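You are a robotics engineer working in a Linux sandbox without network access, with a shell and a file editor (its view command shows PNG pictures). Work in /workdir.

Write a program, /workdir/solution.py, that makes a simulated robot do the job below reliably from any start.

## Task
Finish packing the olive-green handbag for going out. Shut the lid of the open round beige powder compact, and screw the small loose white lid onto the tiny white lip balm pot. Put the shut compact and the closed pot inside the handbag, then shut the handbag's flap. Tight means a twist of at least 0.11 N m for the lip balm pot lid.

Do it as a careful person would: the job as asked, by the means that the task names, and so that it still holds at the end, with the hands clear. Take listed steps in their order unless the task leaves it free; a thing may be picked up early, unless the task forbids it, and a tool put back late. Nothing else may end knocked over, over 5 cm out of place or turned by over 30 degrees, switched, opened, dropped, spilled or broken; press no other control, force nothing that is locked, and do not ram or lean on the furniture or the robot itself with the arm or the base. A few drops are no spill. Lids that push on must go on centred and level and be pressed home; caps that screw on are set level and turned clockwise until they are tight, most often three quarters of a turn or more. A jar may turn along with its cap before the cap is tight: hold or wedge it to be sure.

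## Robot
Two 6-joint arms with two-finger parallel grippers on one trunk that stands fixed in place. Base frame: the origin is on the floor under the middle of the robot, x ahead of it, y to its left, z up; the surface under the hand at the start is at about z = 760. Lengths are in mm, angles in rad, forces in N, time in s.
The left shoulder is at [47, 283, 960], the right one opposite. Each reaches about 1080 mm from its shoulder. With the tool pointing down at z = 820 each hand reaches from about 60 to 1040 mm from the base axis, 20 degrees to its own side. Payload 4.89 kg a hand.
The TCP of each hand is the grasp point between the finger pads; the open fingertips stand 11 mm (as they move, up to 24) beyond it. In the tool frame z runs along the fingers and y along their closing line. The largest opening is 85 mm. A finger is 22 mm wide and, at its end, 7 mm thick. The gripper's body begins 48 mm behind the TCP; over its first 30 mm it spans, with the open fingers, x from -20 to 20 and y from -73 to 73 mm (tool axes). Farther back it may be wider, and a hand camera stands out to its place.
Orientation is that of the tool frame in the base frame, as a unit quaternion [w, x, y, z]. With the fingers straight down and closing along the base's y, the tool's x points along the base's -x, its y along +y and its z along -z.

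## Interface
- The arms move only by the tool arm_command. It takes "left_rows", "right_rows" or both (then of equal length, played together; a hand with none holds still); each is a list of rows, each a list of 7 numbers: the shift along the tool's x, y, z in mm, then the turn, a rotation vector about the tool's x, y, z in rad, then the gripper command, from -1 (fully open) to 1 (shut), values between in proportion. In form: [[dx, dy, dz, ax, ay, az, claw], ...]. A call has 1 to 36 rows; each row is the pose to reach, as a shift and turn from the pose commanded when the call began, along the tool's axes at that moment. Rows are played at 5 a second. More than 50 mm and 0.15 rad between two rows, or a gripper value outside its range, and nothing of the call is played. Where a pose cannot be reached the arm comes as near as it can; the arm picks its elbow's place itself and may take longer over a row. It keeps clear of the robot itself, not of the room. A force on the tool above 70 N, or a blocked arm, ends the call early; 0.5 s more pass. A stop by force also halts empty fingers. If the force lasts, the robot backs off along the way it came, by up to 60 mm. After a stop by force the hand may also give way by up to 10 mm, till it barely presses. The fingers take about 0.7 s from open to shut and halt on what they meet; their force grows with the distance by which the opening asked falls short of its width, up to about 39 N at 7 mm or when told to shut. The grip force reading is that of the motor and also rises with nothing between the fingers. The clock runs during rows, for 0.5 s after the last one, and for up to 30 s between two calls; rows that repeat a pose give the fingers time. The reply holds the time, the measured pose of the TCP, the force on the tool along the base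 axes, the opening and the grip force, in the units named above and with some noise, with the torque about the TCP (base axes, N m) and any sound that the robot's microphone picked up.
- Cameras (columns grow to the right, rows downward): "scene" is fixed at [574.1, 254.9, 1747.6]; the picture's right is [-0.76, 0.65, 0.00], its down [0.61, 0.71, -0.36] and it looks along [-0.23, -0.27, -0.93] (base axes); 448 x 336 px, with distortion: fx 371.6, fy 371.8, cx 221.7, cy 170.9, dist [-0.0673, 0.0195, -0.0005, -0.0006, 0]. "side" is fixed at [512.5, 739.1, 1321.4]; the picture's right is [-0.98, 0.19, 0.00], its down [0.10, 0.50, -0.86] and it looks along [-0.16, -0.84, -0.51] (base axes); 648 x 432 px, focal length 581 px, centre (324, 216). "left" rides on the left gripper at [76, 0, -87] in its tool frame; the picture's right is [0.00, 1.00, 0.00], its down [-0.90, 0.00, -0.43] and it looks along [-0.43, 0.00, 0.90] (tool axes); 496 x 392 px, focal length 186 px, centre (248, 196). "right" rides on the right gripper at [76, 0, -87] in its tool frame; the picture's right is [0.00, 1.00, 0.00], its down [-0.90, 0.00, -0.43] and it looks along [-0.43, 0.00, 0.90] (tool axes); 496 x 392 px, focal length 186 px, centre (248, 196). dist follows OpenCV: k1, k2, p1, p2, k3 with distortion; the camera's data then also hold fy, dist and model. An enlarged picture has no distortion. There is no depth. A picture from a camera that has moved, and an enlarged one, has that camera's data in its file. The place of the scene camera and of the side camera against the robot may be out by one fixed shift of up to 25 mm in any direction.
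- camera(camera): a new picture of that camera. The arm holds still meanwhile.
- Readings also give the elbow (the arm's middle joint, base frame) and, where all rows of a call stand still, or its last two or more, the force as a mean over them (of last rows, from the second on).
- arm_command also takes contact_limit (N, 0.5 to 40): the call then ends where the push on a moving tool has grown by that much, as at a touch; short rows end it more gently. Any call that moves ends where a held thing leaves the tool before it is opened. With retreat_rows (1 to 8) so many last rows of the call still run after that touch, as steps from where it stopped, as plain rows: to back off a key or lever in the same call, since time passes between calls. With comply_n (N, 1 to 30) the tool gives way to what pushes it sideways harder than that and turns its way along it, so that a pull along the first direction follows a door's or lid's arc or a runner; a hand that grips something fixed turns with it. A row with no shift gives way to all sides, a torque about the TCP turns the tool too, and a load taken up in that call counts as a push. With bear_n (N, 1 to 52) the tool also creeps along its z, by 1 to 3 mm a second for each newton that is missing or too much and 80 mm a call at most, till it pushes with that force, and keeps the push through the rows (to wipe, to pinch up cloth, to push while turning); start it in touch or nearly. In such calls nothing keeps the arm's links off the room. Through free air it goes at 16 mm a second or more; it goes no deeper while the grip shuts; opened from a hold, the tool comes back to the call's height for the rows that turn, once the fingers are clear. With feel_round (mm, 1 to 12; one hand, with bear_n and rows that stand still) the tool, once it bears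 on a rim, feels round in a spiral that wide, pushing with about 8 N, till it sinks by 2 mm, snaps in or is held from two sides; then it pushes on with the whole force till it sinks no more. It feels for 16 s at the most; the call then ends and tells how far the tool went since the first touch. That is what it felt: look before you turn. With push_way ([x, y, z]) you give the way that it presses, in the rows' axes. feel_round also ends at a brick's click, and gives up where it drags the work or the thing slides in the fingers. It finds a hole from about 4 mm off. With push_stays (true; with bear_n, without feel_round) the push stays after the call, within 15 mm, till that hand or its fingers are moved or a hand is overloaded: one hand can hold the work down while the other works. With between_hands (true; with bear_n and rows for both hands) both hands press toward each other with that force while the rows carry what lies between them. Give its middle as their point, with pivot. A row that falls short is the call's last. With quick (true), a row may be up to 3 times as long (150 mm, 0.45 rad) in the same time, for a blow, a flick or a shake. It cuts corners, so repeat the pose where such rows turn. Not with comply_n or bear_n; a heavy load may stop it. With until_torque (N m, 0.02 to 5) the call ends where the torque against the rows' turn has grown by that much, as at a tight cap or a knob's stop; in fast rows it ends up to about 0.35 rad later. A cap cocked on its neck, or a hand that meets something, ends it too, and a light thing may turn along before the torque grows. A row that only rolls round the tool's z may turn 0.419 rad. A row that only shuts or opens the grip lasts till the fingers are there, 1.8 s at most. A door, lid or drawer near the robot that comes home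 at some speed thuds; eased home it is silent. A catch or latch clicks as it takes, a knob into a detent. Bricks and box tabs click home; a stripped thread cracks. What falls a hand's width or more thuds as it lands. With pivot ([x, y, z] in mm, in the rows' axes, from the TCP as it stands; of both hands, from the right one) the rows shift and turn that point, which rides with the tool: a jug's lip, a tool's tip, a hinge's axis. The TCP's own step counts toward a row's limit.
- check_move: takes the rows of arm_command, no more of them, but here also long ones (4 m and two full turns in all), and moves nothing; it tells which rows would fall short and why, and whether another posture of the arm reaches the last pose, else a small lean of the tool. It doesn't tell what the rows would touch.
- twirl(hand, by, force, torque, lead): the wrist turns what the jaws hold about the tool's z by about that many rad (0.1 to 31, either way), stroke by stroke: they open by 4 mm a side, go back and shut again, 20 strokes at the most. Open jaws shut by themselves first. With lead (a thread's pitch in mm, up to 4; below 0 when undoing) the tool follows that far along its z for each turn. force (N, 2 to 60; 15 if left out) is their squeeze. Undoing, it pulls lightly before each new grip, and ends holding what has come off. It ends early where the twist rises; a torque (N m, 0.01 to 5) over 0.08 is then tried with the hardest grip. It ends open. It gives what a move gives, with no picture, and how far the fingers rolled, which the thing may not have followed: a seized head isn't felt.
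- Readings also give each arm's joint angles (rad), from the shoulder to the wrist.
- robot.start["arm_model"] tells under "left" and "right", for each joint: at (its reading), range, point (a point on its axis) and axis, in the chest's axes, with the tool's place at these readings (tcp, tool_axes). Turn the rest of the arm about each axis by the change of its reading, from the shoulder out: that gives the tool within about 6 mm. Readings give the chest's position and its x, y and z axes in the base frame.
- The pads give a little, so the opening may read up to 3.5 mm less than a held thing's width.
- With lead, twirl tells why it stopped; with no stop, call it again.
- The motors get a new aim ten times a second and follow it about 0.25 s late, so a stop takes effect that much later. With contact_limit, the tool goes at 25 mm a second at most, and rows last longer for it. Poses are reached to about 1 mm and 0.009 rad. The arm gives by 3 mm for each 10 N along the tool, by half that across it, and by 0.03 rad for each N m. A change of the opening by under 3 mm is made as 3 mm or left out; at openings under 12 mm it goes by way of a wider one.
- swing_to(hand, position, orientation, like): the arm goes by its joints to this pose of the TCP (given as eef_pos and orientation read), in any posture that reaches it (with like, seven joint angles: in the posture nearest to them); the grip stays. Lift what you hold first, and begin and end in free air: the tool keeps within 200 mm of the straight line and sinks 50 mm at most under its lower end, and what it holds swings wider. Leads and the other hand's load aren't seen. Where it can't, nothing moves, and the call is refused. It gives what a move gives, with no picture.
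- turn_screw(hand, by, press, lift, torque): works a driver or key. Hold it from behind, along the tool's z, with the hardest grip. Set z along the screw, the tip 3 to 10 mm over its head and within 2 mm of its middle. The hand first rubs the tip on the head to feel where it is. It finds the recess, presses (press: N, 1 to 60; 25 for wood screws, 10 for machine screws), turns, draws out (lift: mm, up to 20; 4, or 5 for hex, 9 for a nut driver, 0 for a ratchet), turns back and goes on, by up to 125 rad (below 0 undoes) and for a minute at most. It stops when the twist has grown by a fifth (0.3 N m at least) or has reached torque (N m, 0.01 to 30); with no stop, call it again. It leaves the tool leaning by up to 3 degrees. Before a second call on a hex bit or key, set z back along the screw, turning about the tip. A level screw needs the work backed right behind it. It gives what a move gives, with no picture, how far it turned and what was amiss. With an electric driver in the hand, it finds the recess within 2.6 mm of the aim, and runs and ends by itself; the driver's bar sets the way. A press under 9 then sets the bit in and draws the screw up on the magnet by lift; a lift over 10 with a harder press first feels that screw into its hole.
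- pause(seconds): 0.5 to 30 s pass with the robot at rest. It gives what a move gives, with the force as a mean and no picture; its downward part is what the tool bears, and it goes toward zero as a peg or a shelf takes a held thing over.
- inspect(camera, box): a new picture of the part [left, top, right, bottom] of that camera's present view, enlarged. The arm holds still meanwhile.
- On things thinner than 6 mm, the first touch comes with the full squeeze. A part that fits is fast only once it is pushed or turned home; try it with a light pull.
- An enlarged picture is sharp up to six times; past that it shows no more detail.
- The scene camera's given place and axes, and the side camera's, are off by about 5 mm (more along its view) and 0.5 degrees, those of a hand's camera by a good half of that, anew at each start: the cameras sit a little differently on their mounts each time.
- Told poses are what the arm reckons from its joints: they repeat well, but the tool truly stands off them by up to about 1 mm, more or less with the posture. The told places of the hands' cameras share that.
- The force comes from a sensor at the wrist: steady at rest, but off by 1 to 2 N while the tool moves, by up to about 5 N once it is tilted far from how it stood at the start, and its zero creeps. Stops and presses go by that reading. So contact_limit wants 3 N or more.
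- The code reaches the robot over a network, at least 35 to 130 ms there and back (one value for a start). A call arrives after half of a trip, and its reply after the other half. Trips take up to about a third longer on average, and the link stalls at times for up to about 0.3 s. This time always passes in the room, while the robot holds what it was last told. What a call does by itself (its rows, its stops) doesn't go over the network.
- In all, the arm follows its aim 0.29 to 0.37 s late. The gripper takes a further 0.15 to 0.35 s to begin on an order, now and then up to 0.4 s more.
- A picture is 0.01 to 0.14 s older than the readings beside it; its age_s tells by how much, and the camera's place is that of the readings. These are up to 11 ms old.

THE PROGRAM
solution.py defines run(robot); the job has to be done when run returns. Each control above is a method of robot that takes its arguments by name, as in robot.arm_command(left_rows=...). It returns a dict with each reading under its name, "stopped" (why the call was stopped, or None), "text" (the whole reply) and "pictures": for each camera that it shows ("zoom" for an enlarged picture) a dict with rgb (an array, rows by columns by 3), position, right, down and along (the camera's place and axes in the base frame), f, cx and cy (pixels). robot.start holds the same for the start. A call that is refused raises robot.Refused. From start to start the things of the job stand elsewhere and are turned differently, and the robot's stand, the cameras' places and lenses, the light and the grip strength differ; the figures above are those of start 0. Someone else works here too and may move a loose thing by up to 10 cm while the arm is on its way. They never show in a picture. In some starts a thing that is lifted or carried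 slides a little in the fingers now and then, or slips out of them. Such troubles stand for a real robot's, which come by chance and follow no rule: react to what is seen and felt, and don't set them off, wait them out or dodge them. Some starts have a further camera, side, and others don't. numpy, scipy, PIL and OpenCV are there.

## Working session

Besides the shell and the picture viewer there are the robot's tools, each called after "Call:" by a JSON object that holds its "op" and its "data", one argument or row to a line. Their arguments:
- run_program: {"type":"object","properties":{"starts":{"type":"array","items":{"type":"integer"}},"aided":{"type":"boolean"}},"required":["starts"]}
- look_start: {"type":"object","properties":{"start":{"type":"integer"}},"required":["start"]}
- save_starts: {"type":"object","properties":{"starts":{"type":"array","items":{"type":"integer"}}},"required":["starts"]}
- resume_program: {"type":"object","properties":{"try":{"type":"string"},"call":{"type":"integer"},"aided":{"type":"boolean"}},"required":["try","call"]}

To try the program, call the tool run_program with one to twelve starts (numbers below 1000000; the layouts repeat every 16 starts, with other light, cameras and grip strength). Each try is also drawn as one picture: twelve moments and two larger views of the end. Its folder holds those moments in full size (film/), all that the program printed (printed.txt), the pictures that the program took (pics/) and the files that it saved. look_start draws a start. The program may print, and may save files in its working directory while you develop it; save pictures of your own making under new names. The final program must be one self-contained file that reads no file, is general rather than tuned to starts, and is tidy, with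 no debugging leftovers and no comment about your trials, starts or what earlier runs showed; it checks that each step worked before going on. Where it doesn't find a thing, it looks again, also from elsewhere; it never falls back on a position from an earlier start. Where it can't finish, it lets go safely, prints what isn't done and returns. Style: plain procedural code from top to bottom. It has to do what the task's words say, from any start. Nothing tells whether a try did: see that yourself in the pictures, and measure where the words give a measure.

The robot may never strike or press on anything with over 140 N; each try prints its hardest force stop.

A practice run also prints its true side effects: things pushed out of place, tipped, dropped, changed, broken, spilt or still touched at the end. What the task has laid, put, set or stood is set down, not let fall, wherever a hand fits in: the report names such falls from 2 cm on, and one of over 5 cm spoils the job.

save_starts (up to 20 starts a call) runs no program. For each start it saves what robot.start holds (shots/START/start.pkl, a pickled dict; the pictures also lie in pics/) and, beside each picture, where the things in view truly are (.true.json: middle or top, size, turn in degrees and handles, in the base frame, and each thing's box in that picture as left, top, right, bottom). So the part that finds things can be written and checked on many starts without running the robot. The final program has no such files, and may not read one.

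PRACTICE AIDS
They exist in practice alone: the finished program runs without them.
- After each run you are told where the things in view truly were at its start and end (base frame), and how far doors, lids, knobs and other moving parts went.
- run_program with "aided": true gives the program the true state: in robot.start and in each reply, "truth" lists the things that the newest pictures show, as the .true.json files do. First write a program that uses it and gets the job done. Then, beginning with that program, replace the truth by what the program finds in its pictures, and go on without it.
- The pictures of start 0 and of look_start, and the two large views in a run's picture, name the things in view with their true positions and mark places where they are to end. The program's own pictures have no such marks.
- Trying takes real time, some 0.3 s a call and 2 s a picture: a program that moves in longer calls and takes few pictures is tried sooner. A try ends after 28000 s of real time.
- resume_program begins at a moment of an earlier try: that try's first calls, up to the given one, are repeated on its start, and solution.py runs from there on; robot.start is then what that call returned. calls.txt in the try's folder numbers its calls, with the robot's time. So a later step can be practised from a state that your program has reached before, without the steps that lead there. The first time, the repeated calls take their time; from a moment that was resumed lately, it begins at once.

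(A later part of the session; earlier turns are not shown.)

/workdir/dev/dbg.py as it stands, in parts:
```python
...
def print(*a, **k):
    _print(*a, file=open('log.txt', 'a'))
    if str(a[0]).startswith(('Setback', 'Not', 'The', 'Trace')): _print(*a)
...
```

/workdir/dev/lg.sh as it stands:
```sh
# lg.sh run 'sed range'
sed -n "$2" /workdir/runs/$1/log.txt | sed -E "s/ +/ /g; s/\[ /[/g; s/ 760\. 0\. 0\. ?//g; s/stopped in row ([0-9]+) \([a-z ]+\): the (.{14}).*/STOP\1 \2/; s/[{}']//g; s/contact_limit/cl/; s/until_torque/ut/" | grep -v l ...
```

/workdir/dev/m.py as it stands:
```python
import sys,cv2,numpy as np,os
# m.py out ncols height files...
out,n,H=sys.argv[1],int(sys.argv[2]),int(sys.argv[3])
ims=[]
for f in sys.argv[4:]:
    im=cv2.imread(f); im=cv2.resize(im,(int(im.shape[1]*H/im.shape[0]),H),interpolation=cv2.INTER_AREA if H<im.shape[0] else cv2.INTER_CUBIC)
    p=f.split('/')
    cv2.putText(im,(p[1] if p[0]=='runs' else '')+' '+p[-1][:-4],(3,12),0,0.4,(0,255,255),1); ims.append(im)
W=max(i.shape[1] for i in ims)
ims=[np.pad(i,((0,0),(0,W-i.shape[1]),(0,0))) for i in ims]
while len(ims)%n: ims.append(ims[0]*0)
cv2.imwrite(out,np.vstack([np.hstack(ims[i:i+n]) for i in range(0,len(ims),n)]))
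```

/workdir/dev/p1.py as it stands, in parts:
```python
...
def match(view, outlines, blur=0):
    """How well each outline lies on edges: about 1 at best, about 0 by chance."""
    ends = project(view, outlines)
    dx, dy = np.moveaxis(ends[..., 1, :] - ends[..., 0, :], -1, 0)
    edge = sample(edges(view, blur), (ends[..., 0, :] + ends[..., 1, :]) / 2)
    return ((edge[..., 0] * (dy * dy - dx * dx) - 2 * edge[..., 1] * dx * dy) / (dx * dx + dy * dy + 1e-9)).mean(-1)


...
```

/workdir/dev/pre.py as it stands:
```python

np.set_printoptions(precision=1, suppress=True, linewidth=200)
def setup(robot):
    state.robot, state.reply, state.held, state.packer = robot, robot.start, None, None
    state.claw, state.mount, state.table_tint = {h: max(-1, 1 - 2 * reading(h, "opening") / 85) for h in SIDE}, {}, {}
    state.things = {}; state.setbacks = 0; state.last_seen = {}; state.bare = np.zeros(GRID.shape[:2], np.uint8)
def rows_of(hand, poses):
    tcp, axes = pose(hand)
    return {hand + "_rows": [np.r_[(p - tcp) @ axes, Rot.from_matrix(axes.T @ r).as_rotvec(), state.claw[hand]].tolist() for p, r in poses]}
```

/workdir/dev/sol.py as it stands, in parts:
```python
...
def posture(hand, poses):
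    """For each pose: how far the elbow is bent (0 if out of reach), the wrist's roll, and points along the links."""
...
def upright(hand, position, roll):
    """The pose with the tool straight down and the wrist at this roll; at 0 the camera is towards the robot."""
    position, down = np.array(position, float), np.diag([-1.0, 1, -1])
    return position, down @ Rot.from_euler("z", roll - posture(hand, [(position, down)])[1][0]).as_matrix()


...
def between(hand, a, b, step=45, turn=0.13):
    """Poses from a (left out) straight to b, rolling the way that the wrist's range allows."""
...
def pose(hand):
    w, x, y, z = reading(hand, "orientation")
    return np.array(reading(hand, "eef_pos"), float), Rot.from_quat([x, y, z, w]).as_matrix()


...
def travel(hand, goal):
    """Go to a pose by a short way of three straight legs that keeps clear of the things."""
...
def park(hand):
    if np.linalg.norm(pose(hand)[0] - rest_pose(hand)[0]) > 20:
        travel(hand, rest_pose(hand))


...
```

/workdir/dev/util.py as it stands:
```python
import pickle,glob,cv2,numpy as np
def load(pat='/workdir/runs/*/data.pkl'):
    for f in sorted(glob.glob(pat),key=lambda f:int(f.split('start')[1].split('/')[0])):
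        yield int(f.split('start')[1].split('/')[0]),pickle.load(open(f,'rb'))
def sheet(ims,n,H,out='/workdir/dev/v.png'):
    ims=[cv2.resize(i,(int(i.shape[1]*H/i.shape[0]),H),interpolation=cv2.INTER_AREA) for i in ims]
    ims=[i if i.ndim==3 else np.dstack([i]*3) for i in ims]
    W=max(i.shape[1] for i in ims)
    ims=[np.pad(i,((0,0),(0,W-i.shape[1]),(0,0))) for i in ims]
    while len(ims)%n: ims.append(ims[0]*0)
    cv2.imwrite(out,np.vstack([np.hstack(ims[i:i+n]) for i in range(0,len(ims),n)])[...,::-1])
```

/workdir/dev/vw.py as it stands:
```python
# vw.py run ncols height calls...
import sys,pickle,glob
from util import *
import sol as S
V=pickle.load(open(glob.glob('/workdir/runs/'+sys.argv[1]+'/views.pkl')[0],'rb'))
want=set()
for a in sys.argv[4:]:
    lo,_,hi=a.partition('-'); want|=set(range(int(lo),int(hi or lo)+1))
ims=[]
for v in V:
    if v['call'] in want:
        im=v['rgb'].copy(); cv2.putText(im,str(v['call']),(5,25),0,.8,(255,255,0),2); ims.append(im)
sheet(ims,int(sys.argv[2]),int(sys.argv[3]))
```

```bash
cd /workdir/dev; sh lg.sh 023_start39 '/===== screw/,$p' | grep -v "T .* mpact\|plan_pack"
```

```text
===== screw_lid_on bag: [371.5 333.8 760. 32.1 150. ], pot: [294.4 -69.1], lid: [359.6 10.], shut compact: [525.3 -40.7]
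 hand_to_turn (pot) -> None 0.0s
 plan_pick (pot view range(-50, 51, 10)) -> (right R(yaw3 tilt0)) 0.5s
#33 t46 r 3 ([534. -27.8 870.7] R(yaw-54 tilt0)) F [0.1, 0.1, 0.3] Mz -0.01 o 42.3 
#34 t49 r 11 ([294.5 -69.3 857.3] R(yaw3 tilt0)) F [0.0, -0.2, -0.3] Mz 0.0 o 42.3 
 T 35 balm pot [295.0, -69.0, 771.0] 98.0 0
 T 35 m pot lid [360.0, 10.0, 765.0] 90.0 0
 rec pot ((0.50 [295. -69.1]))
#36 t53 r 6 cl: 8 ([294.9 -68.9 787.3] R(yaw3 tilt0)) F [0.0, -0.1, 0.4] Mz 0.01 o 42.3 
#37 t55 r 1 ([295. -69. 787.3] R(yaw3 tilt0)) F [0.2, 0.0, 0.5] Mz 0.01 o 42.3 
#38 t57 r 3 ([295. -69. 787.3] R(yaw3 tilt0)) F [0.0, -0.2, 0.7] Mz 0.01 o 26.9 
#39 t59 r 5 ([295.2 -69.1 856.7] R(yaw2 tilt0)) F [-0.6, 0.2, -0.4] Mz -0.01 o 26.9 
#40 t61 r 5 ([369.4 -89.7 847.5] R(yaw3 tilt0)) F [-0.1, 0.1, 0.4] Mz -0.01 o 0.0 STOP5 held thing lef
Setback: the pot slipped out of the fingers
#41 t66 r 18 ([340.1 -620.4 1229.7] R(yaw-58 tilt0)) F [0.1, 0.3, -0.2] Mz -0.01 o 0.0 
#42 t69 l 12 ([369.7 399.5 1199.8] R(yaw59 tilt0)) F [0.6, 0.0, -0.1] Mz 0.0 o 85.0 
 T 43 balm pot [340.0, -81.0, 771.0] 101.0 0
 fit_bag (view [0.1 0. ]) -> (0.61 [379.5 353. 760. 21.3 150. ]) 0.3s
 T 44 balm pot [340.0, -81.0, 771.0] 101.0 0
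 fit bag [379.5 353. 760. 21.3 150. ] (0.65 [379.7 352.8 760. 21.4 150. ])
#45 t74 l 12 ([333.9 -3.5 1198.9] R(yaw60 tilt0)) F [0.0, -0.1, 0.2] Mz 0.0 o 85.0 
 T 46 balm pot [340.0, -81.0, 771.0] 101.0 0
 T 46 m pot lid [360.0, 10.0, 765.0] 90.0 0
 T 47 balm pot [340.0, -81.0, 771.0] 101.0 0
 T 47 m pot lid [360.0, 10.0, 765.0] 90.0 0
 rec pot ((0.68 [339.8 -80.5]))
 hand_to_turn (pot) -> (right) 0.0s
 plan_pick (lid (right) (0) -2.80) -> (right R(yaw154 tilt0)) 0.0s
#48 t79 l 17 ([341.2 620.6 1230. ] R(yaw58 tilt0)) F [0.1, -0.7, 0.1] Mz -0.01 o 85.0 
#49 t86 r 32 ([359.5 10.3 856.2] R(yaw154 tilt0)) F [-0.1, -0.1, 0.2] Mz -0.01 o 0.0 
#50 t89 r 3 ([359.5 10.3 856.2] R(yaw154 tilt0)) F [-0.2, -0.4, 0.3] Mz 0.0 o 42.0 
 T 51 balm pot [340.0, -81.0, 771.0] 101.0 0
 T 51 m pot lid [360.0, 10.0, 765.0] 90.0 0
 rec lid ((0.84 [360. 10.]))
#52 t93 r 6 cl: 8 ([359.6 9.4 787.1] R(yaw154 tilt0)) F [-0.1, 0.0, 0.3] Mz 0.0 o 42.0 
#53 t94 r 1 ([360.3 10.2 785.9] R(yaw154 tilt0)) F [-0.1, 0.1, 0.2] Mz 0.01 o 42.0 
#54 t96 r 3 ([360.3 10.2 785.9] R(yaw154 tilt0)) F [0.1, -0.1, 0.2] Mz 0.01 o 26.9 
#55 t99 r 5 ([359.9 9.8 856.7] R(yaw155 tilt0)) F [-0.1, 0.0, -0.1] Mz -0.02 o 26.9 
#56 t102 r 9 ([340. -80.4 865.3] R(yaw-164 tilt0)) F [0.4, 0.2, -0.2] Mz 0.01 o 26.9 
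 T 57 balm pot [340.0, -81.0, 771.0] 101.0 0
 T 57 m pot lid [340.0, -81.0, 845.0] 131.0 1
 rec pot ((0.57 [340.1 -80.6]))
 T 58 balm pot [340.0, -81.0, 771.0] 101.0 0
 T 58 m pot lid [340.0, -81.0, 845.0] 131.0 1
 fit lid [339.6 -80.7 839.4 0. 0. ] (0.62 [339.4 -80.6 839.4 0. 0. ])
 fit lid [339.6 -80.7 839.4 0. 0. ] (0.64 [339.7 -80.5 839.8 0. 0. ])
#59 t105 r 6 ([340.9 -80.7 811.8] R(yaw-164 tilt0)) F [-0.1, -0.3, 0.4] Mz 0.01 o 26.9 
#60 t107 r 8 bear_n: 10 ([341.2 -80.6 803.6] R(yaw-164 tilt0)) F [-1.4, -1.6, 12.1] Mz 0.01 o 26.9 
#61 t115 r 34 bear_n: 10, ut: 0.25 ([341.9 -80. 801.1] R(yaw-113 tilt0)) F [-0.1, 0.5, 8.6] Mz 0.01 o 26.9 
#62 t118 r 3 ([341.9 -80. 801.3] R(yaw-113 tilt0)) F [-0.1, -0.4, 0.0] Mz 0.0 o 42.0 
#63 t120 r 3 ([341.1 -80.6 852.2] R(yaw-113 tilt0)) F [-0.5, -0.1, -0.6] Mz -0.01 o 42.0 
 T 64 balm pot [342.0, -80.0, 771.0] 39.0 0
 T 64 m pot lid [342.0, -80.0, 781.0] -178.0 0
 rec closed pot ((0.50 [341.5 -80.3]))
===== tighten_lid bag: [379.7 352.8 760. 21.4 150. ], shut compact: [525.3 -40.7], closed pot: [341.5 -80.3]
 hand_to_turn (closed pot) -> (right) 0.0s
#65 t123 r 3 ([341.1 -80.6 852.2] R(yaw-113 tilt0)) F [0.1, 0.2, -0.2] Mz -0.01 o 9.4 
#66 t128 r 19 ([341.2 -80.1 854.8] R(yaw3 tilt0)) F [0.0, 0.4, 0.0] Mz 0.0 o 9.4 
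 T 67 balm pot [342.0, -80.0, 771.0] 39.0 0
 T 67 m pot lid [342.0, -80.0, 781.0] -178.0 0
 rec closed pot ((0.66 [341.8 -80.2]))
#68 t130 r 2 ([341.6 -80. 819.3] R(yaw4 tilt0)) F [-0.1, 0.0, 0.4] Mz 0.02 o 9.4 
#69 t131 r 1 ([342.3 -80.3 812.5] R(yaw3 tilt0)) F [0.3, -0.1, 0.5] Mz 0.01 o 9.4 
#70 t133 r 4 bear_n: 10 ([342.4 -80.1 810.3] R(yaw3 tilt0)) F [0.7, -0.4, 8.3] Mz 0.01 o 9.4 
#71 t144 r 33 bear_n: 44, ut: 0.25 ([345. -78. 809.] R(yaw-40 tilt0)) F [-0.5, -2.5, 44.3] Mz 0.0 o 8.8 
#72 t146 r 33 bear_n: 48, ut: 0.16 ([345.4 -77.9 810.1] R(yaw-42 tilt0)) F [-0.1, -0.3, 4.3] Mz -0.01 o 8.0 STOP10 torque grew by
#73 t148 r 3 ([344.8 -78.4 864. ] R(yaw-42 tilt0)) F [0.2, 0.2, -0.4] Mz -0.01 o 8.4 
 T 74 balm pot [345.0, -77.0, 771.0] 10.0 0
 T 74 m pot lid [345.0, -77.0, 781.0] 136.0 0
 rec closed pot ((0.69 [344.8 -77.4]))
===== pack_compact bag: [379.7 352.8 760. 21.4 150. ], shut compact: [525.3 -40.7], closed pot: [344.8 -77.4]
 plan_pick (shut compact (right) (0) -0.96) -> (right R(yaw83 tilt0)) 0.0s
#75 t154 r 20 ([526.1 -40.4 852.8] R(yaw83 tilt0)) F [-0.6, -0.3, -0.1] Mz -0.01 o 8.4 
#76 t157 r 3 ([526.1 -40.4 852.8] R(yaw83 tilt0)) F [-0.7, 0.0, 0.0] Mz -0.01 o 84.7 
 T 77 balm pot [345.0, -77.0, 771.0] 10.0 0
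 T 77 m pot lid [345.0, -77.0, 781.0] 136.0 0
 rec shut compact ((0.59 [525.7 -41.2]))
#78 t161 r 6 cl: 8 ([526. -40.9 782.8] R(yaw83 tilt0)) F [-0.5, 0.2, 0.0] Mz -0.01 o 84.7 
#79 t163 r 1 ([525.6 -41.9 782.9] R(yaw83 tilt0)) F [-0.2, 0.4, 0.2] Mz 0.0 o 84.7 
#80 t165 r 3 ([525.6 -41.9 783. ] R(yaw83 tilt0)) F [-0.1, 0.0, 0.4] Mz 0.0 o 67.5 
#81 t167 r 5 ([525.1 -40.8 853.4] R(yaw83 tilt0)) F [0.0, -0.1, -0.8] Mz -0.01 o 67.5 
#82 t172 r 14 ([400.4 361.8 952.5] R(yaw111 tilt6)) F [0.1, -0.2, -0.3] Mz -0.01 o 67.5 
 T 83 balm pot [345.0, -77.0, 771.0] 10.0 0
 fit shut compact [399. 364.7 929.7 0. 0. ] (0.28 [397.2 367.7 929.7 0. 0. ])
 fit shut compact [399. 364.7 929.7 0. 0. ] (0.41 [397.4 366.1 931.2 0. 0. ])
 T 84 balm pot [345.0, -77.0, 771.0] 10.0 0
 fit bag front [379.7 352.8 760. 21.4 150. ] (0.50 [379.6 352.5 760. 21.6 150. ])
#85 t174 r 3 ([402.8 361.8 951.3] R(yaw114 tilt4)) F [0.0, -0.4, 0.0] Mz 0.0 o 67.5 
#86 t182 r 25 cl: 4 ([414.8 357. 804. ] R(yaw114 tilt4)) F [0.0, 0.0, -0.2] Mz 0.02 o 67.5 
#87 t184 r 3 ([414.8 357.1 804. ] R(yaw114 tilt4)) F [-0.3, -0.3, 0.2] Mz 0.02 o 75.6 
#88 t187 r 10 ([402.7 361.7 951.5] R(yaw114 tilt4)) F [0.0, -0.2, -0.3] Mz -0.01 o 75.6 
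===== pack_pot bag: [379.6 352.5 760. 21.6 150. ], closed pot: [344.8 -77.4]
 plan_pick (closed pot (right) (0) -0.87) -> (right R(yaw78 tilt0)) 0.0s
#89 t190 r 3 ([402.7 361.7 951.3] R(yaw114 tilt4)) F [0.1, 0.0, -0.1] Mz -0.01 o 41.6 
#90 t194 r 15 ([344.1 -77.7 864.4] R(yaw78 tilt0)) F [-0.2, 0.1, 0.2] Mz 0.01 o 41.6 
 T 91 balm pot [345.0, -77.0, 771.0] 10.0 0
 T 91 m pot lid [345.0, -77.0, 781.0] 136.0 0
 rec closed pot ((0.56 [345. -76.7]))
#92 t198 r 6 cl: 8 ([344.7 -76.8 793.9] R(yaw78 tilt0)) F [-0.2, 0.0, 0.0] Mz 0.02 o 41.6 
#93 t200 r 1 ([344.7 -76.8 793.9] R(yaw78 tilt0)) F [0.1, -0.1, 0.0] Mz 0.02 o 41.6 
#94 t202 r 3 ([344.7 -76.8 793.9] R(yaw78 tilt0)) F [-0.2, 0.2, 0.3] Mz 0.02 o 26.9 
#95 t204 r 5 ([345.4 -77.1 864. ] R(yaw78 tilt0)) F [-0.2, 0.0, -0.8] Mz -0.02 o 26.9 
#96 t209 r 15 ([365.3 359.7 964.6] R(yaw109 tilt0)) F [-0.6, -0.7, -0.4] Mz 0.0 o 26.9 
 T 97 balm pot [366.0, 360.0, 942.0] 44.0 1
 T 97 m pot lid [366.0, 360.0, 951.0] 169.0 1
 fit closed pot [365.6 360.6 930.7 0. 0. ] (0.44 [365.1 360.3 930.7 0. 0. ])
 fit closed pot [365.6 360.6 930.7 0. 0. ] (0.59 [365.4 359.6 931.9 0. 0. ])
 T 98 balm pot [366.0, 360.0, 942.0] 44.0 1
 T 98 m pot lid [366.0, 360.0, 951.0] 169.0 1
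 fit bag front [379.6 352.5 760. 21.6 150. ] (0.53 [379.1 352.4 760. 21.3 150. ])
#99 t212 r 3 ([383.8 346.3 962.4] R(yaw111 tilt1)) F [-0.2, 0.5, -0.3] Mz -0.01 o 26.9 
#100 t220 r 28 cl: 4 ([349.3 321.6 800.5] R(yaw111 tilt1)) F [-0.4, 0.2, -0.3] Mz 0.01 o 26.9 
#101 t222 r 3 ([349.2 321.6 800.6] R(yaw111 tilt1)) F [0.1, 0.2, 0.1] Mz 0.01 o 33.9 
#102 t225 r 12 ([384.3 346.7 962.7] R(yaw111 tilt1)) F [-0.4, -0.1, -0.3] Mz 0.0 o 33.9 
===== shut_flap bag: [379.1 352.4 760. 21.3 150. ]
#103 t232 r 26 ([337.1 -621.4 1226.5] R(yaw-58 tilt0)) F [-0.5, -0.1, -0.2] Mz -0.01 o 33.9 
#104 t235 l 3 ([341.4 620.5 1230.1] R(yaw58 tilt0)) F [0.0, 0.0, -0.2] Mz -0.01 o 0.0 
#105 t238 l 10 ([318.7 506.1 1035. ] R(yaw104 tilt0)) F [0.0, 0.2, -0.2] Mz 0.01 o 0.0 
#106 t244 l 26 ([367.5 382.7 1011.9] R(yaw104 tilt0)) F [-0.3, 0.0, -0.2] Mz 0.0 o 0.0 click
#107 t247 l 5 ([366.8 382.4 1131.7] R(yaw104 tilt0)) F [-0.2, -0.2, -0.5] Mz -0.02 o 0.0 
#108 t250 l 10 ([338.5 620.3 1230.4] R(yaw58 tilt0)) F [0.5, -0.4, -0.3] Mz -0.01 o 0.0 
The handbag is packed and shut.
```

```bash
cd /workdir/dev; cat > turn.py <<'E'
# total thread angle from aided logs (270 = thread end, 255 = 0.11 Nm)
import sys,re,glob
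for f in sorted(glob.glob('/workdir/runs/'+sys.argv[1]+'*/log.txt')):
    T={}
    for l in open(f):
        m=re.match(r'\s+T (\d+) +(balm pot|m pot lid) \[(.*)\] (\S+) (\S+)',l)
        if m: T.setdefault(int(m[1]),{})[m[2]]=([float(x) for x in m[3].split(',')],float(m[4]))
    r0=None;out=[]
    for c,t in T.items():
        if len(t)<2: continue
        (p,a),(l,b)=t['balm pot'],t['m pot lid']
        if l[2]-p[2]>40: r0=b-a
        elif r0 is not None and abs(l[0]-p[0])<3: out.append(int((r0-(b-a))%360))
    print(f.split('/')[3],out)
E
python3 turn.py 023; sh lg.sh 023_start47 '1,$p' | grep -v " T " | grep -B8 -A3 "Setback"; sh lg.sh 023_start44 '/===== screw/,$p' | grep -v " T " | head -12;  sh lg.sh 023_start46 '1,$p' | grep -v " T " | head -40
```

```text
023_start39 [247, 247, 264, 264, 264, 265, 265]
023_start40 [247, 247, 265, 265, 265, 265, 265, 265, 265, 265, 265]
023_start41 [250, 250, 266, 266, 266, 266, 266, 266, 266, 266, 266]
023_start43 [247, 247, 264, 264, 264, 265, 265]
023_start44 [248, 248, 265, 265, 265, 265, 265]
023_start46 []
023_start47 [248, 248, 265, 265, 265, 265, 265, 265]
#57 t112 l 3 ([425.9 -270.1 833.9] R(yaw-160 tilt50)) F [0.4, 0.1, 0.3] Mz -0.01 o 41.6 
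 rec pot ((0.41 [371.2 -290.1]))
 hand_to_turn (pot) -> (left) 0.0s
 plan_pick (lid (left) (0) -2.80) -> None 0.1s
 plan_pick (lid view range(-50, 51, 10)) -> (right R(yaw33 tilt29)) 1.0s
#60 t124 l 40 ([340.6 619.7 1230.3] R(yaw58 tilt0)) F [0.5, -0.7, 0.5] Mz 0.02 o 41.6 
#61 t126 r 3 ([339.9 -620.4 1227.5] R(yaw-58 tilt0)) F [0.4, 0.0, 0.5] Mz -0.02 o 42.5 
#62 t130 r 18 ([289.2 -191.4 908.8] R(yaw17 tilt25)) F [0.7, -0.5, 0.6] Mz 0.05 o 42.5 
Setback: the right hand did not get where it was sent (None)
#63 t134 r 14 ([394.4 59.4 1199.6] R(yaw0 tilt0)) F [-0.2, -0.4, 0.1] Mz -0.02 o 42.5 
 fit_bag (view [0. -0.]) -> (0.60 [361.4 58.4 760. 175.4 150. ]) 0.3s
 fit bag [361.4 58.4 760. 175.4 150. ] (0.64 [361.1 58.3 760. 175.4 150. ])
===== screw_lid_on bag: [645.6 181.5 760. 97.2 150. ], pot: [364. 86.7], lid: [361.8 -38.7], shut compact: [329.4 -213.3]
 hand_to_turn (pot) -> None 0.0s
 plan_pick (pot view range(-50, 51, 10)) -> (left R(yaw-110 tilt0)) 0.0s
#30 t49 l 3 ([337.9 -225.9 870.8] R(yaw-158 tilt0)) F [-0.7, -0.3, 0.0] Mz -0.01 o 42.0 
#31 t52 l 10 ([364.8 86.5 858.1] R(yaw-110 tilt0)) F [-0.4, -0.2, -0.2] Mz 0.0 o 42.0 
 rec pot ((0.56 [361.8 85.2]))
#33 t56 l 6 cl: 8 ([362. 85.4 787. ] R(yaw-110 tilt0)) F [-0.4, 0.6, 0.9] Mz 0.02 o 42.0 
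#34 t58 l 1 ([362. 85.5 787. ] R(yaw-110 tilt0)) F [-0.1, -0.1, 1.0] Mz 0.03 o 42.0 
#35 t60 l 3 ([362. 85.5 787. ] R(yaw-110 tilt0)) F [-0.3, 0.0, 1.0] Mz 0.01 o 0.0 
#36 t62 l 3 ([362. 85.5 787. ] R(yaw-110 tilt0)) F [-0.4, 0.2, 0.8] Mz 0.03 o 41.5 
Setback: the fingers did not get the pot
#37 t64 l 3 ([361.9 85.7 856.7] R(yaw-110 tilt0)) F [-0.4, -0.2, -0.5] Mz 0.01 o 41.5 
 fit_mount ((view view)) -> (0.83 [-2.3 -2.2 -0.2 -0. 0. 0. ]) 0.4s
 fit_mount ((view view)) -> (0.94 [0.8 -3.5 1.5 -0. -0. -0. ]) 0.4s
===== choose_packer bag: None, open compact: None, pot: None, lid: None
#7 t5 r 15 ([340. -620.1 1229.8] R(yaw-58 tilt0)) F [0.2, 0.0, 0.2] Mz 0.0 o 85.3 
#8 t7 l 5 ([535.9 169.6 1200. ] R(yaw0 tilt0)) F [-0.3, 0.4, -0.5] Mz 0.0 o 85.3 
 fit_bag (view [0.1 -0. ]) -> (0.66 [568.2 116.2 760. 175.4 150. ]) 0.3s
 fit bag [568.2 116.2 760. 175.4 150. ] (0.69 [567.7 116. 760. 175.6 150. ])
#11 t12 l 14 ([339.3 620.3 1230.5] R(yaw58 tilt0)) F [0.2, 0.2, -0.7] Mz 0.0 o 85.3 
#12 t16 r 14 ([514.8 -200. 1197.7] R(yaw0 tilt0)) F [-0.4, -0.1, 0.1] Mz 0.01 o 85.3 
 rec pot ((0.15 [726.3 -167.9]))
 rec pot ()
#21 t21 r 6 ([619.5 -203.6 1199.7] R(yaw0 tilt0)) F [0.2, 0.1, 0.0] Mz 0.0 o 85.3 
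 rec pot ()
#25 t25 r 10 ([367.1 -26.2 1200.9] R(yaw29 tilt0)) F [0.0, 0.1, 0.2] Mz 0.01 o 85.3 
#28 t32 r 28 ([730.7 -137.5 1199.5] R(yaw-149 tilt0)) F [-0.3, 0.0, 0.5] Mz 0.0 o 85.3 
 rec pot ((0.23 [776. -27.7]))
 rec pot ((0.25 [730.4 -166.3]))
 rec pot ()
 rec lid ((0.38 [937.7 -77.2]))
#35 t38 r 17 ([337.5 -617.7 1230.1] R(yaw-58 tilt0)) F [0.5, 0.5, 0.3] Mz -0.01 o 85.3 
#36 t42 l 13 ([340.1 212.8 1200.1] R(yaw0 tilt0)) F [0.0, -0.2, -0.5] Mz 0.01 o 85.3 
 rec pot ((0.27 [412.7 6.4]))
 rec pot ((0.27 [412.5 6.2]))
 rec lid ((0.77 [410.4 9.]))
#42 t48 l 20 ([729.8 228.3 1199.1] R(yaw119 tilt0)) F [-0.5, -0.3, 0.0] Mz 0.01 o 85.3 
#45 t55 l 24 ([519.9 376.7 1198.8] R(yaw-30 tilt0)) F [0.4, -0.3, -0.4] Mz -0.01 o 85.3 
#48 t60 l 16 ([688.4 329. 1200.8] R(yaw-119 tilt0)) F [-0.1, 0.1, -0.4] Mz 0.01 o 85.3 
 rec pot ((0.39 [624.2 504.9]))
#52 t67 l 27 ([341.3 620.2 1229.5] R(yaw58 tilt0)) F [0.2, 0.5, -0.2] Mz -0.01 o 85.3 
#53 t70 r 9 ([549.5 -455.6 1200.8] R(yaw-89 tilt0)) F [-0.1, -0.1, -0.2] Mz 0.0 o 85.3 
#60 t75 r 12 ([550.2 -76.2 1199.5] R(yaw-89 tilt0)) F [0.1, -0.1, 0.0] Mz 0.0 o 85.3 
#67 t80 r 16 ([340.1 -619.4 1231.2] R(yaw-58 tilt0)) F [0.3, 0.3, 0.1] Mz 0.0 o 85.3 
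#68 t83 l 9 ([549.3 455.7 1200.5] R(yaw89 tilt0)) F [1.0, -0.1, 0.2] Mz 0.0 o 85.3 
Setback: not to be seen: open compact
#75 t88 l 12 ([593.7 153.9 1199.6] R(yaw29 tilt0)) F [0.2, -0.1, -0.3] Mz 0.0 o 85.3 
 fit_bag (view [0.1 -0. ]) -> (0.61 [568.4 115.5 760. 175.3 150. ]) 0.3s
 fit bag [568.4 115.5 760. 175.3 150. ] (0.67 [568. 115.5 760. 175.5 150. ])
#78 t93 l 15 ([339.9 620. 1230.1] R(yaw58 tilt0)) F [-0.3, -0.2, -0.4] Mz -0.01 o 85.3 
#79 t97 r 14 ([516.4 -200.1 1200.9] R(yaw0 tilt0)) F [-0.4, 0.0, 0.1] Mz 0.01 o 85.3 
#86 t101 r 8 ([608.9 -165.5 1199.6] R(yaw30 tilt0)) F [-0.3, -0.2, -0.2] Mz -0.01 o 85.3 
```

```bash
cd /workdir/dev; python3 vw.py 023_start46 5 250 13-24 26 27 51
```

```text
(no output)
```

View /workdir/dev/v.png

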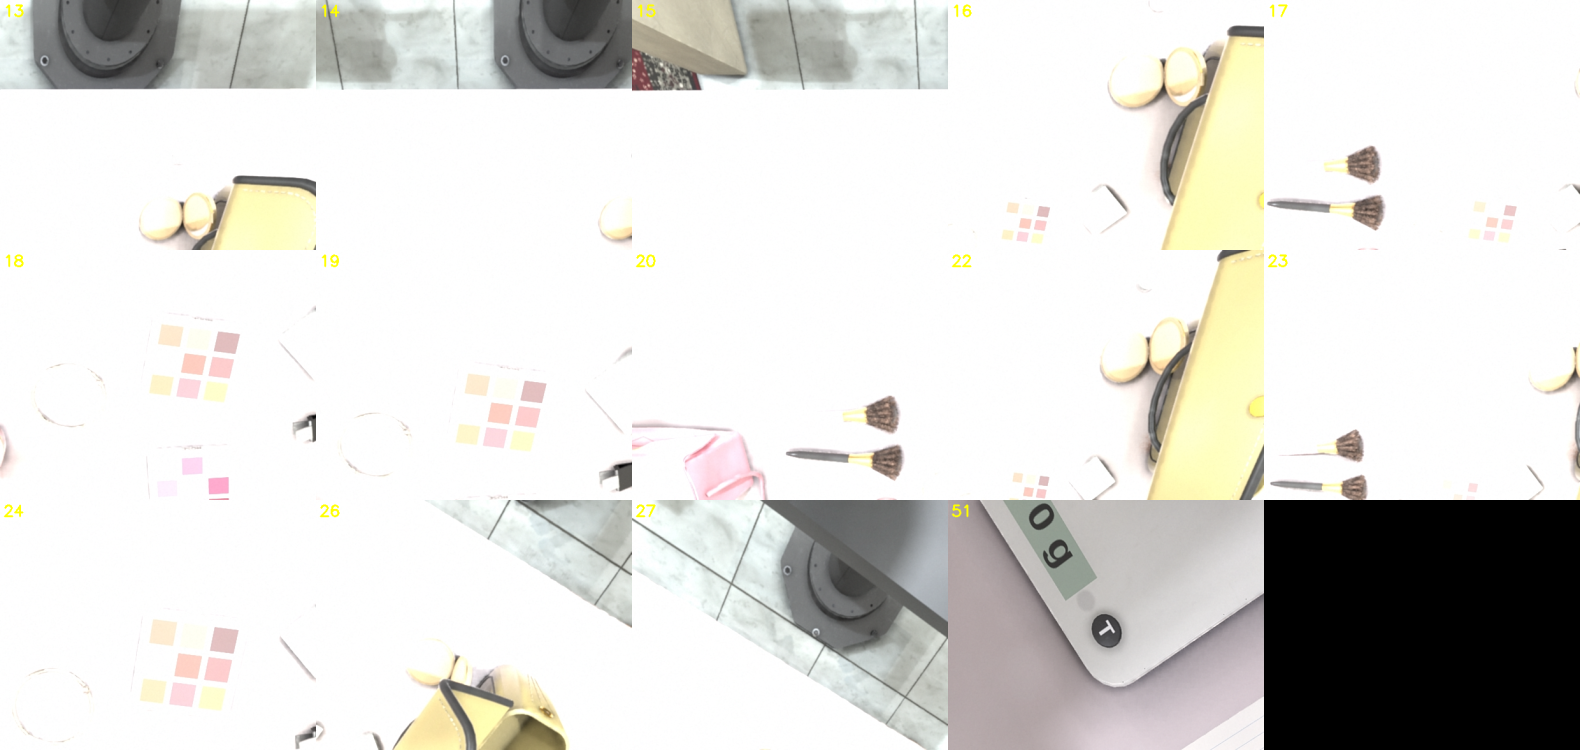

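```bash
cd /workdir/dev; ls ../runs/023_start46/pics | head -20; cat > t.py <<'E'
import pickle,glob,numpy as np
for f in sorted(glob.glob('../runs/0[12][83]*/views.pkl')):
    V=pickle.load(open(f,'rb'))
    print(f[8:19],' '.join('%s%d'%(v['hand'][0],np.median(v['rgb'])) for v in V[:30]))
E
python3 t.py; python3 m.py v.png 4 290 $(ls ../runs/023_start46/pics/*.png | head -8)
```

```text
000_left.json
000_left.png
000_right.json
000_right.png
000_scene.json
000_scene.png
000_side.json
000_side.png
001_zoom.json
001_zoom.png
002_zoom.json
002_zoom.png
003_zoom.json
003_zoom.png
004_zoom.json
004_zoom.png
005_zoom.json
005_zoom.png
006_zoom.json
006_zoom.png
018_start33 r113 l128 l148 l152 l188 l208 l220 l208 l130 l199 l192 l136 l185 l161 l128 l83 r181 r172 l164 l106 r146 r158 l158 l157 l194 l175 l97 l156 r167 r175
018_start34 r96 l125 l128 l149 l169 l175 l190 l158 l132 l170 l163 l154 l133 l161 l89 l115 l190 l163 l186 l184 l132 l166 l171 l148 l137 l167 l87 l123 l175 l186
018_start35 r148 l129 l136 l144 l169 l196 l180 l171 l133 l173 l162 l133 l159 l132 l182 l154 l160 l138 l182 l168 l172 l163 l63 l135 r175 r162 r173 r164 r143 r156
018_start36 r120 l98 l123 l149 l155 l168 l149 l164 l142 l128 l136 l148 l87 r161 r143 r154 r165 r141 r150 l125 l119 l154 l160 l168 l142 l147 l125 l149 l148 l85
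018_start37 r113 l116 l123 l148 l164 l184 l180 l179 l170 l146 l157 l161 l127 l167 l147 l166 l155 l114 l181 l92 l106 l154 l182 l166 l189 l168 l150 l160 l145 l120
018_start38 r137 l116 l110 l123 l146 l133 l164 l139 l157 l123 l147 l132 l108 r158 r146 r146 r167 r142 r157 r154 l120 l119 r178 r159 r156 r174 r149 r157 r161 r127
023_start39 r87 l131 l140 l100 l105 l111 r159 r161 r164 r163 r165 r169 r161 r158 r150 r143 r158 r144 r130 l117 l116 l113 l192 r158 r161 r116 r154 r145 r154 r131
023_start40 r103 l92 l94 l114 r97 r134 r146 r140 r132 r133 r138 r141 r143 r145 r131 r130 r126 l114 l121 l112 l118 l139 l136 l133 l141 l147 l153 r119 r125 l131
023_start41 r121 l93 l119 l126 r153 r179 r183 r194 r173 r157 r171 r171 r155 r159 r168 r162 r152 r166 r177 r132 r170 r172 r174 r159 l126 l117 r162 r93 r129 r166
023_start43 r186 l112 l123 l141 r214 r205 r193 r202 r246 r242 r215 r215 r225 r224 r190 r211 r223 r202 r216 r207 r194 r219 r212 r206 r227 r72 r175 r231 r73 r165
023_start44 r120 l151 l133 l142 r152 r152 r152 r153 r131 r152 r144 r142 r143 l174 l165 l173 l89 l138 l162 l183 l186 l112 l139 l176 l184 l194 l145 l118 l175 l163
023_start46 r254 l135 l163 l228 r254 r254 r254 r255 r255 r255 r255 r255 r255 r255 r255 r254 r233 r254 r255 r255 r255 r255 r255 l161 l230 l234 l229 l123 l172 l191
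023_start47 r137 l117 l107 l138 l108 l107 r123 r139 r143 r137 r170 r172 r165 r176 r162 l116 l142 l146 l151 l115 l137 r112 r114 l100 l131 l169 l133 l127 l143 l145
```

View /workdir/dev/v.png

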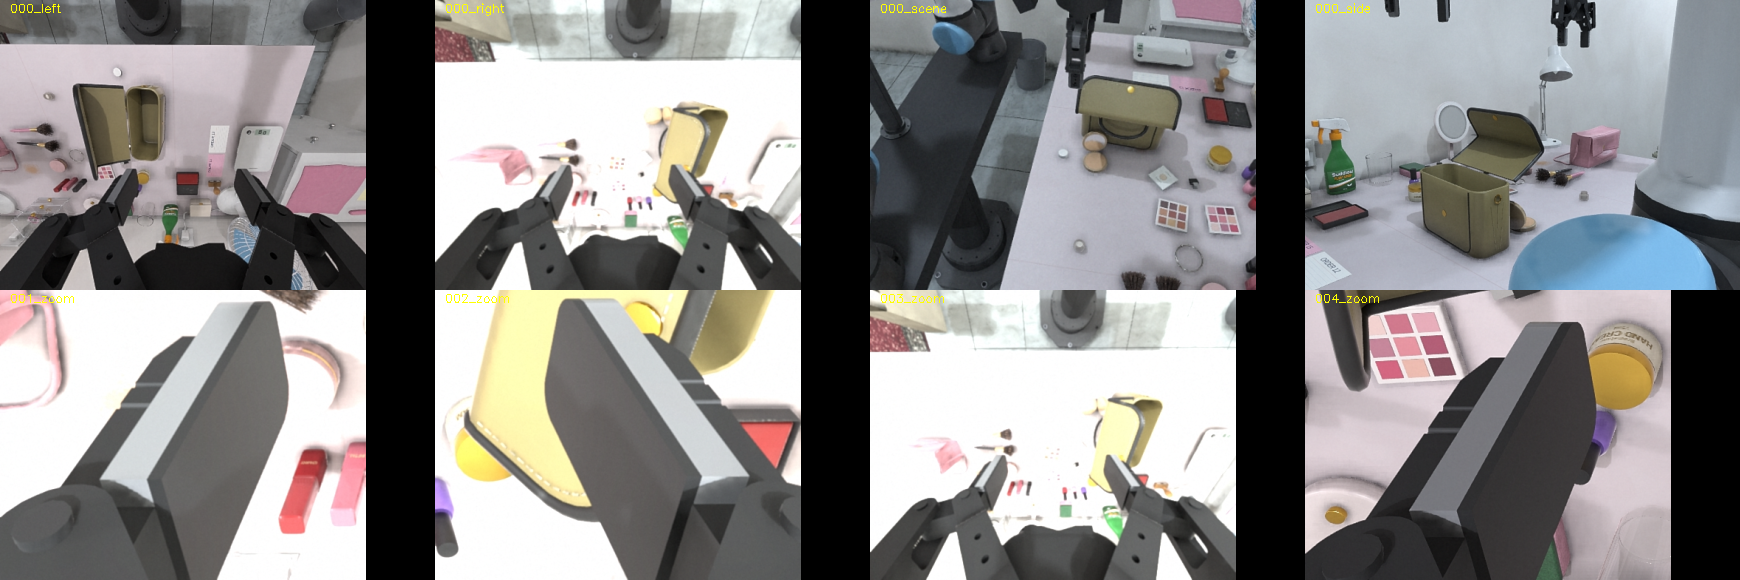

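Call:
{"op": "save_starts", "data": {
  "starts": [46]
}}

```text
shots/46: start.pkl, pics/000_scene.true.json, pics/000_right.true.json, pics/000_left.true.json, pics/000_side.true.json
```

Call:
{"op": "save_starts", "data": {
  "starts": [100,101,102,103,104,105,106,107,108,109,110,111,112,113,114,115,116,117,118,119]
}}

```text
shots/100: start.pkl, pics/000_scene.true.json, pics/000_right.true.json, pics/000_left.true.json, pics/000_side.true.json
shots/101: start.pkl, pics/000_scene.true.json, pics/000_right.true.json, pics/000_left.true.json, pics/000_side.true.json
shots/102: start.pkl, pics/000_scene.true.json, pics/000_right.true.json, pics/000_left.true.json, pics/000_side.true.json
shots/103: start.pkl, pics/000_scene.true.json, pics/000_right.true.json, pics/000_left.true.json, pics/000_side.true.json
shots/104: start.pkl, pics/000_scene.true.json, pics/000_right.true.json, pics/000_left.true.json, pics/000_side.true.json
shots/105: start.pkl, pics/000_scene.true.json, pics/000_right.true.json, pics/000_left.true.json, pics/000_side.true.json
shots/106: start.pkl, pics/000_scene.true.json, pics/000_right.true.json, pics/000_left.true.json, pics/000_side.true.json
shots/107: start.pkl, pics/000_scene.true.json, pics/000_right.true.json, pics/000_left.true.json, pics/000_side.true.json
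shots/108: start.pkl, pics/000_scene.true.json, pics/000_right.true.json, pics/000_left.true.json, pics/000_side.true.json
shots/109: start.pkl, pics/000_scene.true.json, pics/000_right.true.json, pics/000_left.true.json, pics/000_side.true.json
shots/110: start.pkl, pics/000_scene.true.json, pics/000_right.true.json, pics/000_left.true.json, pics/000_side.true.json
shots/111: start.pkl, pics/000_scene.true.json, pics/000_right.true.json, pics/000_left.true.json, pics/000_side.true.json
shots/112: start.pkl, pics/000_scene.true.json, pics/000_right.true.json, pics/000_left.true.json, pics/000_side.true.json
shots/113: start.pkl, pics/000_scene.true.json, pics/000_right.true.json, pics/000_left.true.json, pics/000_side.true.json
shots/114: start.pkl, pics/000_scene.true.json, pics/000_right.true.json, pics/000_left.true.json, pics/000_side.true.json
shots/115: start.pkl, pics/000_scene.true.json, pics/000_right.true.json, pics/000_left.true.json, pics/000_side.true.json
shots/116: start.pkl, pics/000_scene.true.json, pics/000_right.true.json, pics/000_left.true.json, pics/000_side.true.json
shots/117: start.pkl, pics/000_scene.true.json, pics/000_right.true.json, pics/000_left.true.json, pics/000_side.true.json
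shots/118: start.pkl, pics/000_scene.true.json, pics/000_right.true.json, pics/000_left.true.json, pics/000_side.true.json
shots/119: start.pkl, pics/000_scene.true.json, pics/000_right.true.json, pics/000_left.true.json, pics/000_side.true.json
```

Call:
{"op": "save_starts", "data": {
  "starts": [120,121,122,123,124,125,126,127,128,129,130,131,132,133,134,135,136,137,138,139]
}}

```text
shots/120: start.pkl, pics/000_scene.true.json, pics/000_right.true.json, pics/000_left.true.json, pics/000_side.true.json
shots/121: start.pkl, pics/000_scene.true.json, pics/000_right.true.json, pics/000_left.true.json, pics/000_side.true.json
shots/122: start.pkl, pics/000_scene.true.json, pics/000_right.true.json, pics/000_left.true.json, pics/000_side.true.json
shots/123: start.pkl, pics/000_scene.true.json, pics/000_right.true.json, pics/000_left.true.json, pics/000_side.true.json
shots/124: start.pkl, pics/000_scene.true.json, pics/000_right.true.json, pics/000_left.true.json, pics/000_side.true.json
shots/125: start.pkl, pics/000_scene.true.json, pics/000_right.true.json, pics/000_left.true.json, pics/000_side.true.json
shots/126: start.pkl, pics/000_scene.true.json, pics/000_right.true.json, pics/000_left.true.json, pics/000_side.true.json
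shots/127: start.pkl, pics/000_scene.true.json, pics/000_right.true.json, pics/000_left.true.json, pics/000_side.true.json
shots/128: start.pkl, pics/000_scene.true.json, pics/000_right.true.json, pics/000_left.true.json, pics/000_side.true.json
shots/129: start.pkl, pics/000_scene.true.json, pics/000_right.true.json, pics/000_left.true.json, pics/000_side.true.json
shots/130: start.pkl, pics/000_scene.true.json, pics/000_right.true.json, pics/000_left.true.json, pics/000_side.true.json
shots/131: start.pkl, pics/000_scene.true.json, pics/000_right.true.json, pics/000_left.true.json, pics/000_side.true.json
shots/132: start.pkl, pics/000_scene.true.json, pics/000_right.true.json, pics/000_left.true.json, pics/000_side.true.json
shots/133: start.pkl, pics/000_scene.true.json, pics/000_right.true.json, pics/000_left.true.json, pics/000_side.true.json
shots/134: start.pkl, pics/000_scene.true.json, pics/000_right.true.json, pics/000_left.true.json, pics/000_side.true.json
shots/135: start.pkl, pics/000_scene.true.json, pics/000_right.true.json, pics/000_left.true.json, pics/000_side.true.json
shots/136: start.pkl, pics/000_scene.true.json, pics/000_right.true.json, pics/000_left.true.json, pics/000_side.true.json
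shots/137: start.pkl, pics/000_scene.true.json, pics/000_right.true.json, pics/000_left.true.json, pics/000_side.true.json
shots/138: start.pkl, pics/000_scene.true.json, pics/000_right.true.json, pics/000_left.true.json, pics/000_side.true.json
shots/139: start.pkl, pics/000_scene.true.json, pics/000_right.true.json, pics/000_left.true.json, pics/000_side.true.json
```

Call:
{"op": "save_starts", "data": {
  "starts": [140,141,142,143,144,145,146,147,148,149,150,151,152,153,154,155,156,157,158,159]
}}

```text
shots/140: start.pkl, pics/000_scene.true.json, pics/000_right.true.json, pics/000_left.true.json, pics/000_side.true.json
shots/141: start.pkl, pics/000_scene.true.json, pics/000_right.true.json, pics/000_left.true.json, pics/000_side.true.json
shots/142: start.pkl, pics/000_scene.true.json, pics/000_right.true.json, pics/000_left.true.json, pics/000_side.true.json
shots/143: start.pkl, pics/000_scene.true.json, pics/000_right.true.json, pics/000_left.true.json, pics/000_side.true.json
shots/144: start.pkl, pics/000_scene.true.json, pics/000_right.true.json, pics/000_left.true.json, pics/000_side.true.json
shots/145: start.pkl, pics/000_scene.true.json, pics/000_right.true.json, pics/000_left.true.json, pics/000_side.true.json
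shots/146: start.pkl, pics/000_scene.true.json, pics/000_right.true.json, pics/000_left.true.json, pics/000_side.true.json
shots/147: start.pkl, pics/000_scene.true.json, pics/000_right.true.json, pics/000_left.true.json, pics/000_side.true.json
shots/148: start.pkl, pics/000_scene.true.json, pics/000_right.true.json, pics/000_left.true.json, pics/000_side.true.json
shots/149: start.pkl, pics/000_scene.true.json, pics/000_right.true.json, pics/000_left.true.json, pics/000_side.true.json
shots/150: start.pkl, pics/000_scene.true.json, pics/000_right.true.json, pics/000_left.true.json, pics/000_side.true.json
shots/151: start.pkl, pics/000_scene.true.json, pics/000_right.true.json, pics/000_left.true.json, pics/000_side.true.json
shots/152: start.pkl, pics/000_scene.true.json, pics/000_right.true.json, pics/000_left.true.json, pics/000_side.true.json
shots/153: start.pkl, pics/000_scene.true.json, pics/000_right.true.json, pics/000_left.true.json, pics/000_side.true.json
shots/154: start.pkl, pics/000_scene.true.json, pics/000_right.true.json, pics/000_left.true.json, pics/000_side.true.json
shots/155: start.pkl, pics/000_scene.true.json, pics/000_right.true.json, pics/000_left.true.json, pics/000_side.true.json
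shots/156: start.pkl, pics/000_scene.true.json, pics/000_right.true.json, pics/000_left.true.json, pics/000_side.true.json
shots/157: start.pkl, pics/000_scene.true.json, pics/000_right.true.json, pics/000_left.true.json, pics/000_side.true.json
shots/158: start.pkl, pics/000_scene.true.json, pics/000_right.true.json, pics/000_left.true.json, pics/000_side.true.json
shots/159: start.pkl, pics/000_scene.true.json, pics/000_right.true.json, pics/000_left.true.json, pics/000_side.true.json
```

```bash
cd /workdir/dev; cat > expo.py <<'E'
import pickle,glob,numpy as np,cv2
from util import sheet
R=[]
for f in glob.glob('../shots/*/start.pkl'):
    P=pickle.load(open(f,'rb'))['pictures']
    for h in 'left','right':
        im=P[h]['rgb']; t=im[80:220,100:400]
        R.append((int(np.percentile(t.mean(2),65)),int(100*(t.max(2)>=252).mean()),f.split('/')[2]+h[0],im))
R.sort(key=lambda r:r[:2]); print(len(R),[r[:3] for r in R[:8]],[r[0] for r in R[::10]],[r[:3] for r in R[-24:]],sep='\n')
sheet([r[3] for r in R[:4]+R[-8:]],4,280)
E
python3 expo.py
```

```text
154
[(118, 0, '130l'), (124, 0, '124l'), (126, 0, '11l'), (129, 0, '147l'), (129, 0, '115l'), (129, 0, '154l'), (132, 0, '153l'), (133, 0, '136l')]
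[118, 138, 143, 148, 152, 156, 158, 160, 163, 164, 167, 173, 178, 182, 186, 206]
[(182, 0, '5r'), (183, 0, '104l'), (183, 0, '150r'), (183, 0, '15r'), (184, 0, '149r'), (185, 0, '46l'), (185, 0, '148l'), (186, 0, '5l'), (186, 0, '128r'), (186, 0, '112l'), (186, 0, '149l'), (188, 0, '128l'), (189, 0, '7l'), (190, 0, '148r'), (190, 0, '129r'), (193, 0, '8l'), (193, 0, '122r'), (196, 0, '138r'), (199, 0, '101r'), (202, 0, '129l'), (206, 0, '104r'), (206, 1, '152r'), (219, 1, '121r'), (255, 79, '46r')]
```

View /workdir/dev/v.png

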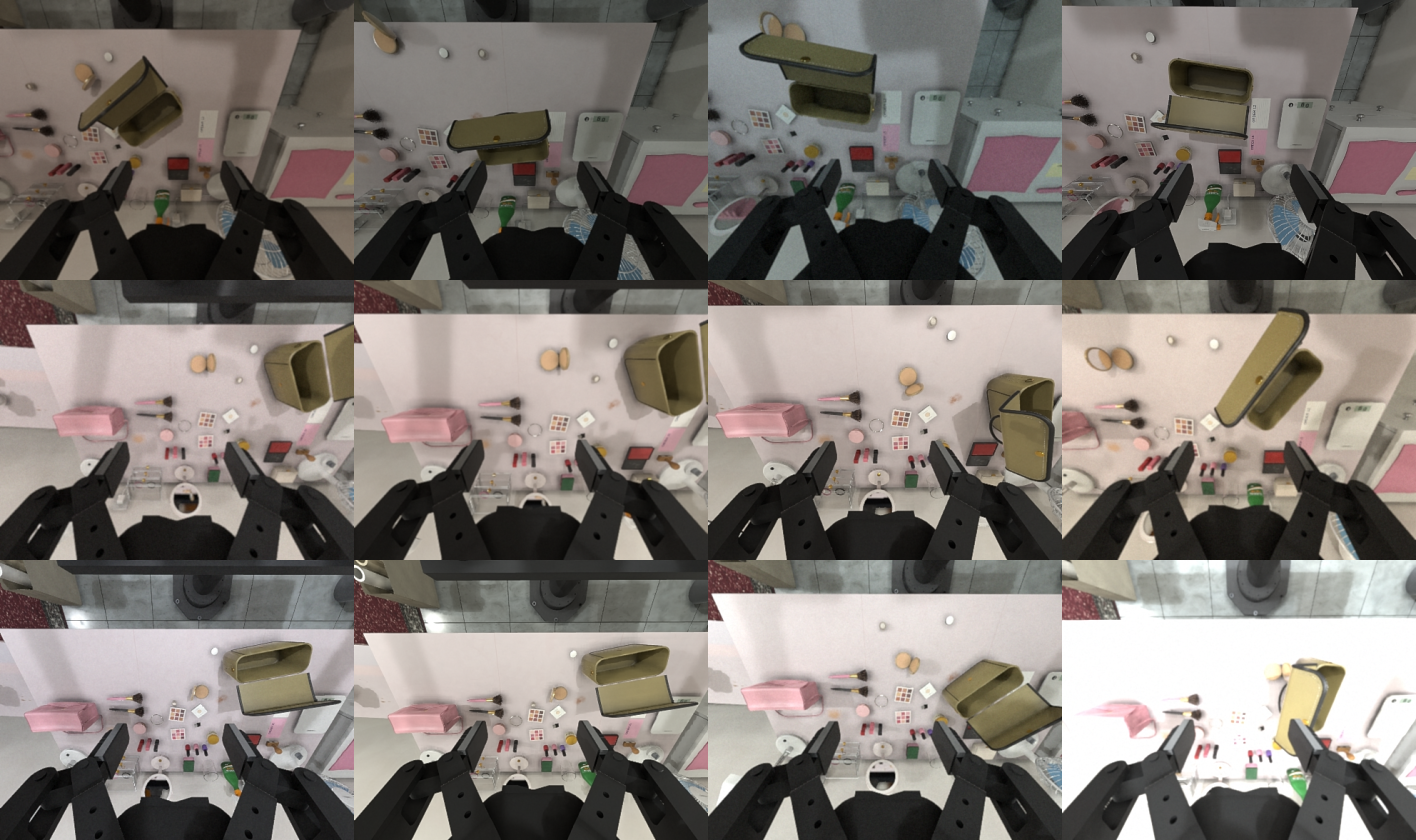

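```bash
cd /workdir/dev; cat sol.py pre.py > ../solution.py; cat >> ../solution.py <<'E'

def run(robot):
    import pickle
    setup(robot); h = "left"; out = []
    park("right"); travel(h, upright(h, (480, 250, 1120), 0))
    g = np.random.default_rng(1)
    while len(out) < 400:
        p = g.uniform([230, -60, 790], [400, 520, 930])
        if len(out) % 6 == 0: p[2] = g.uniform(930, 1260)
        goal = upright(h, p, g.uniform(-2.85, 2.85))
        tilt = g.choice([0, 1, 1, 1]) * g.uniform(-50, 50)
        goal = p, goal[1] @ Rot.from_euler("y", tilt, degrees=True).as_matrix()
        way = between(h, pose(h), goal, 20, 0.1)
        if len(way) > 36 or posture(h, way)[0].min() < 0.3: continue
        out.append((way, robot.check_move(**rows_of(h, way))["text"]))
    pickle.dump((pose("right"), out), open("checks.pkl", "wb"))
E
```

```text
(no output)
```

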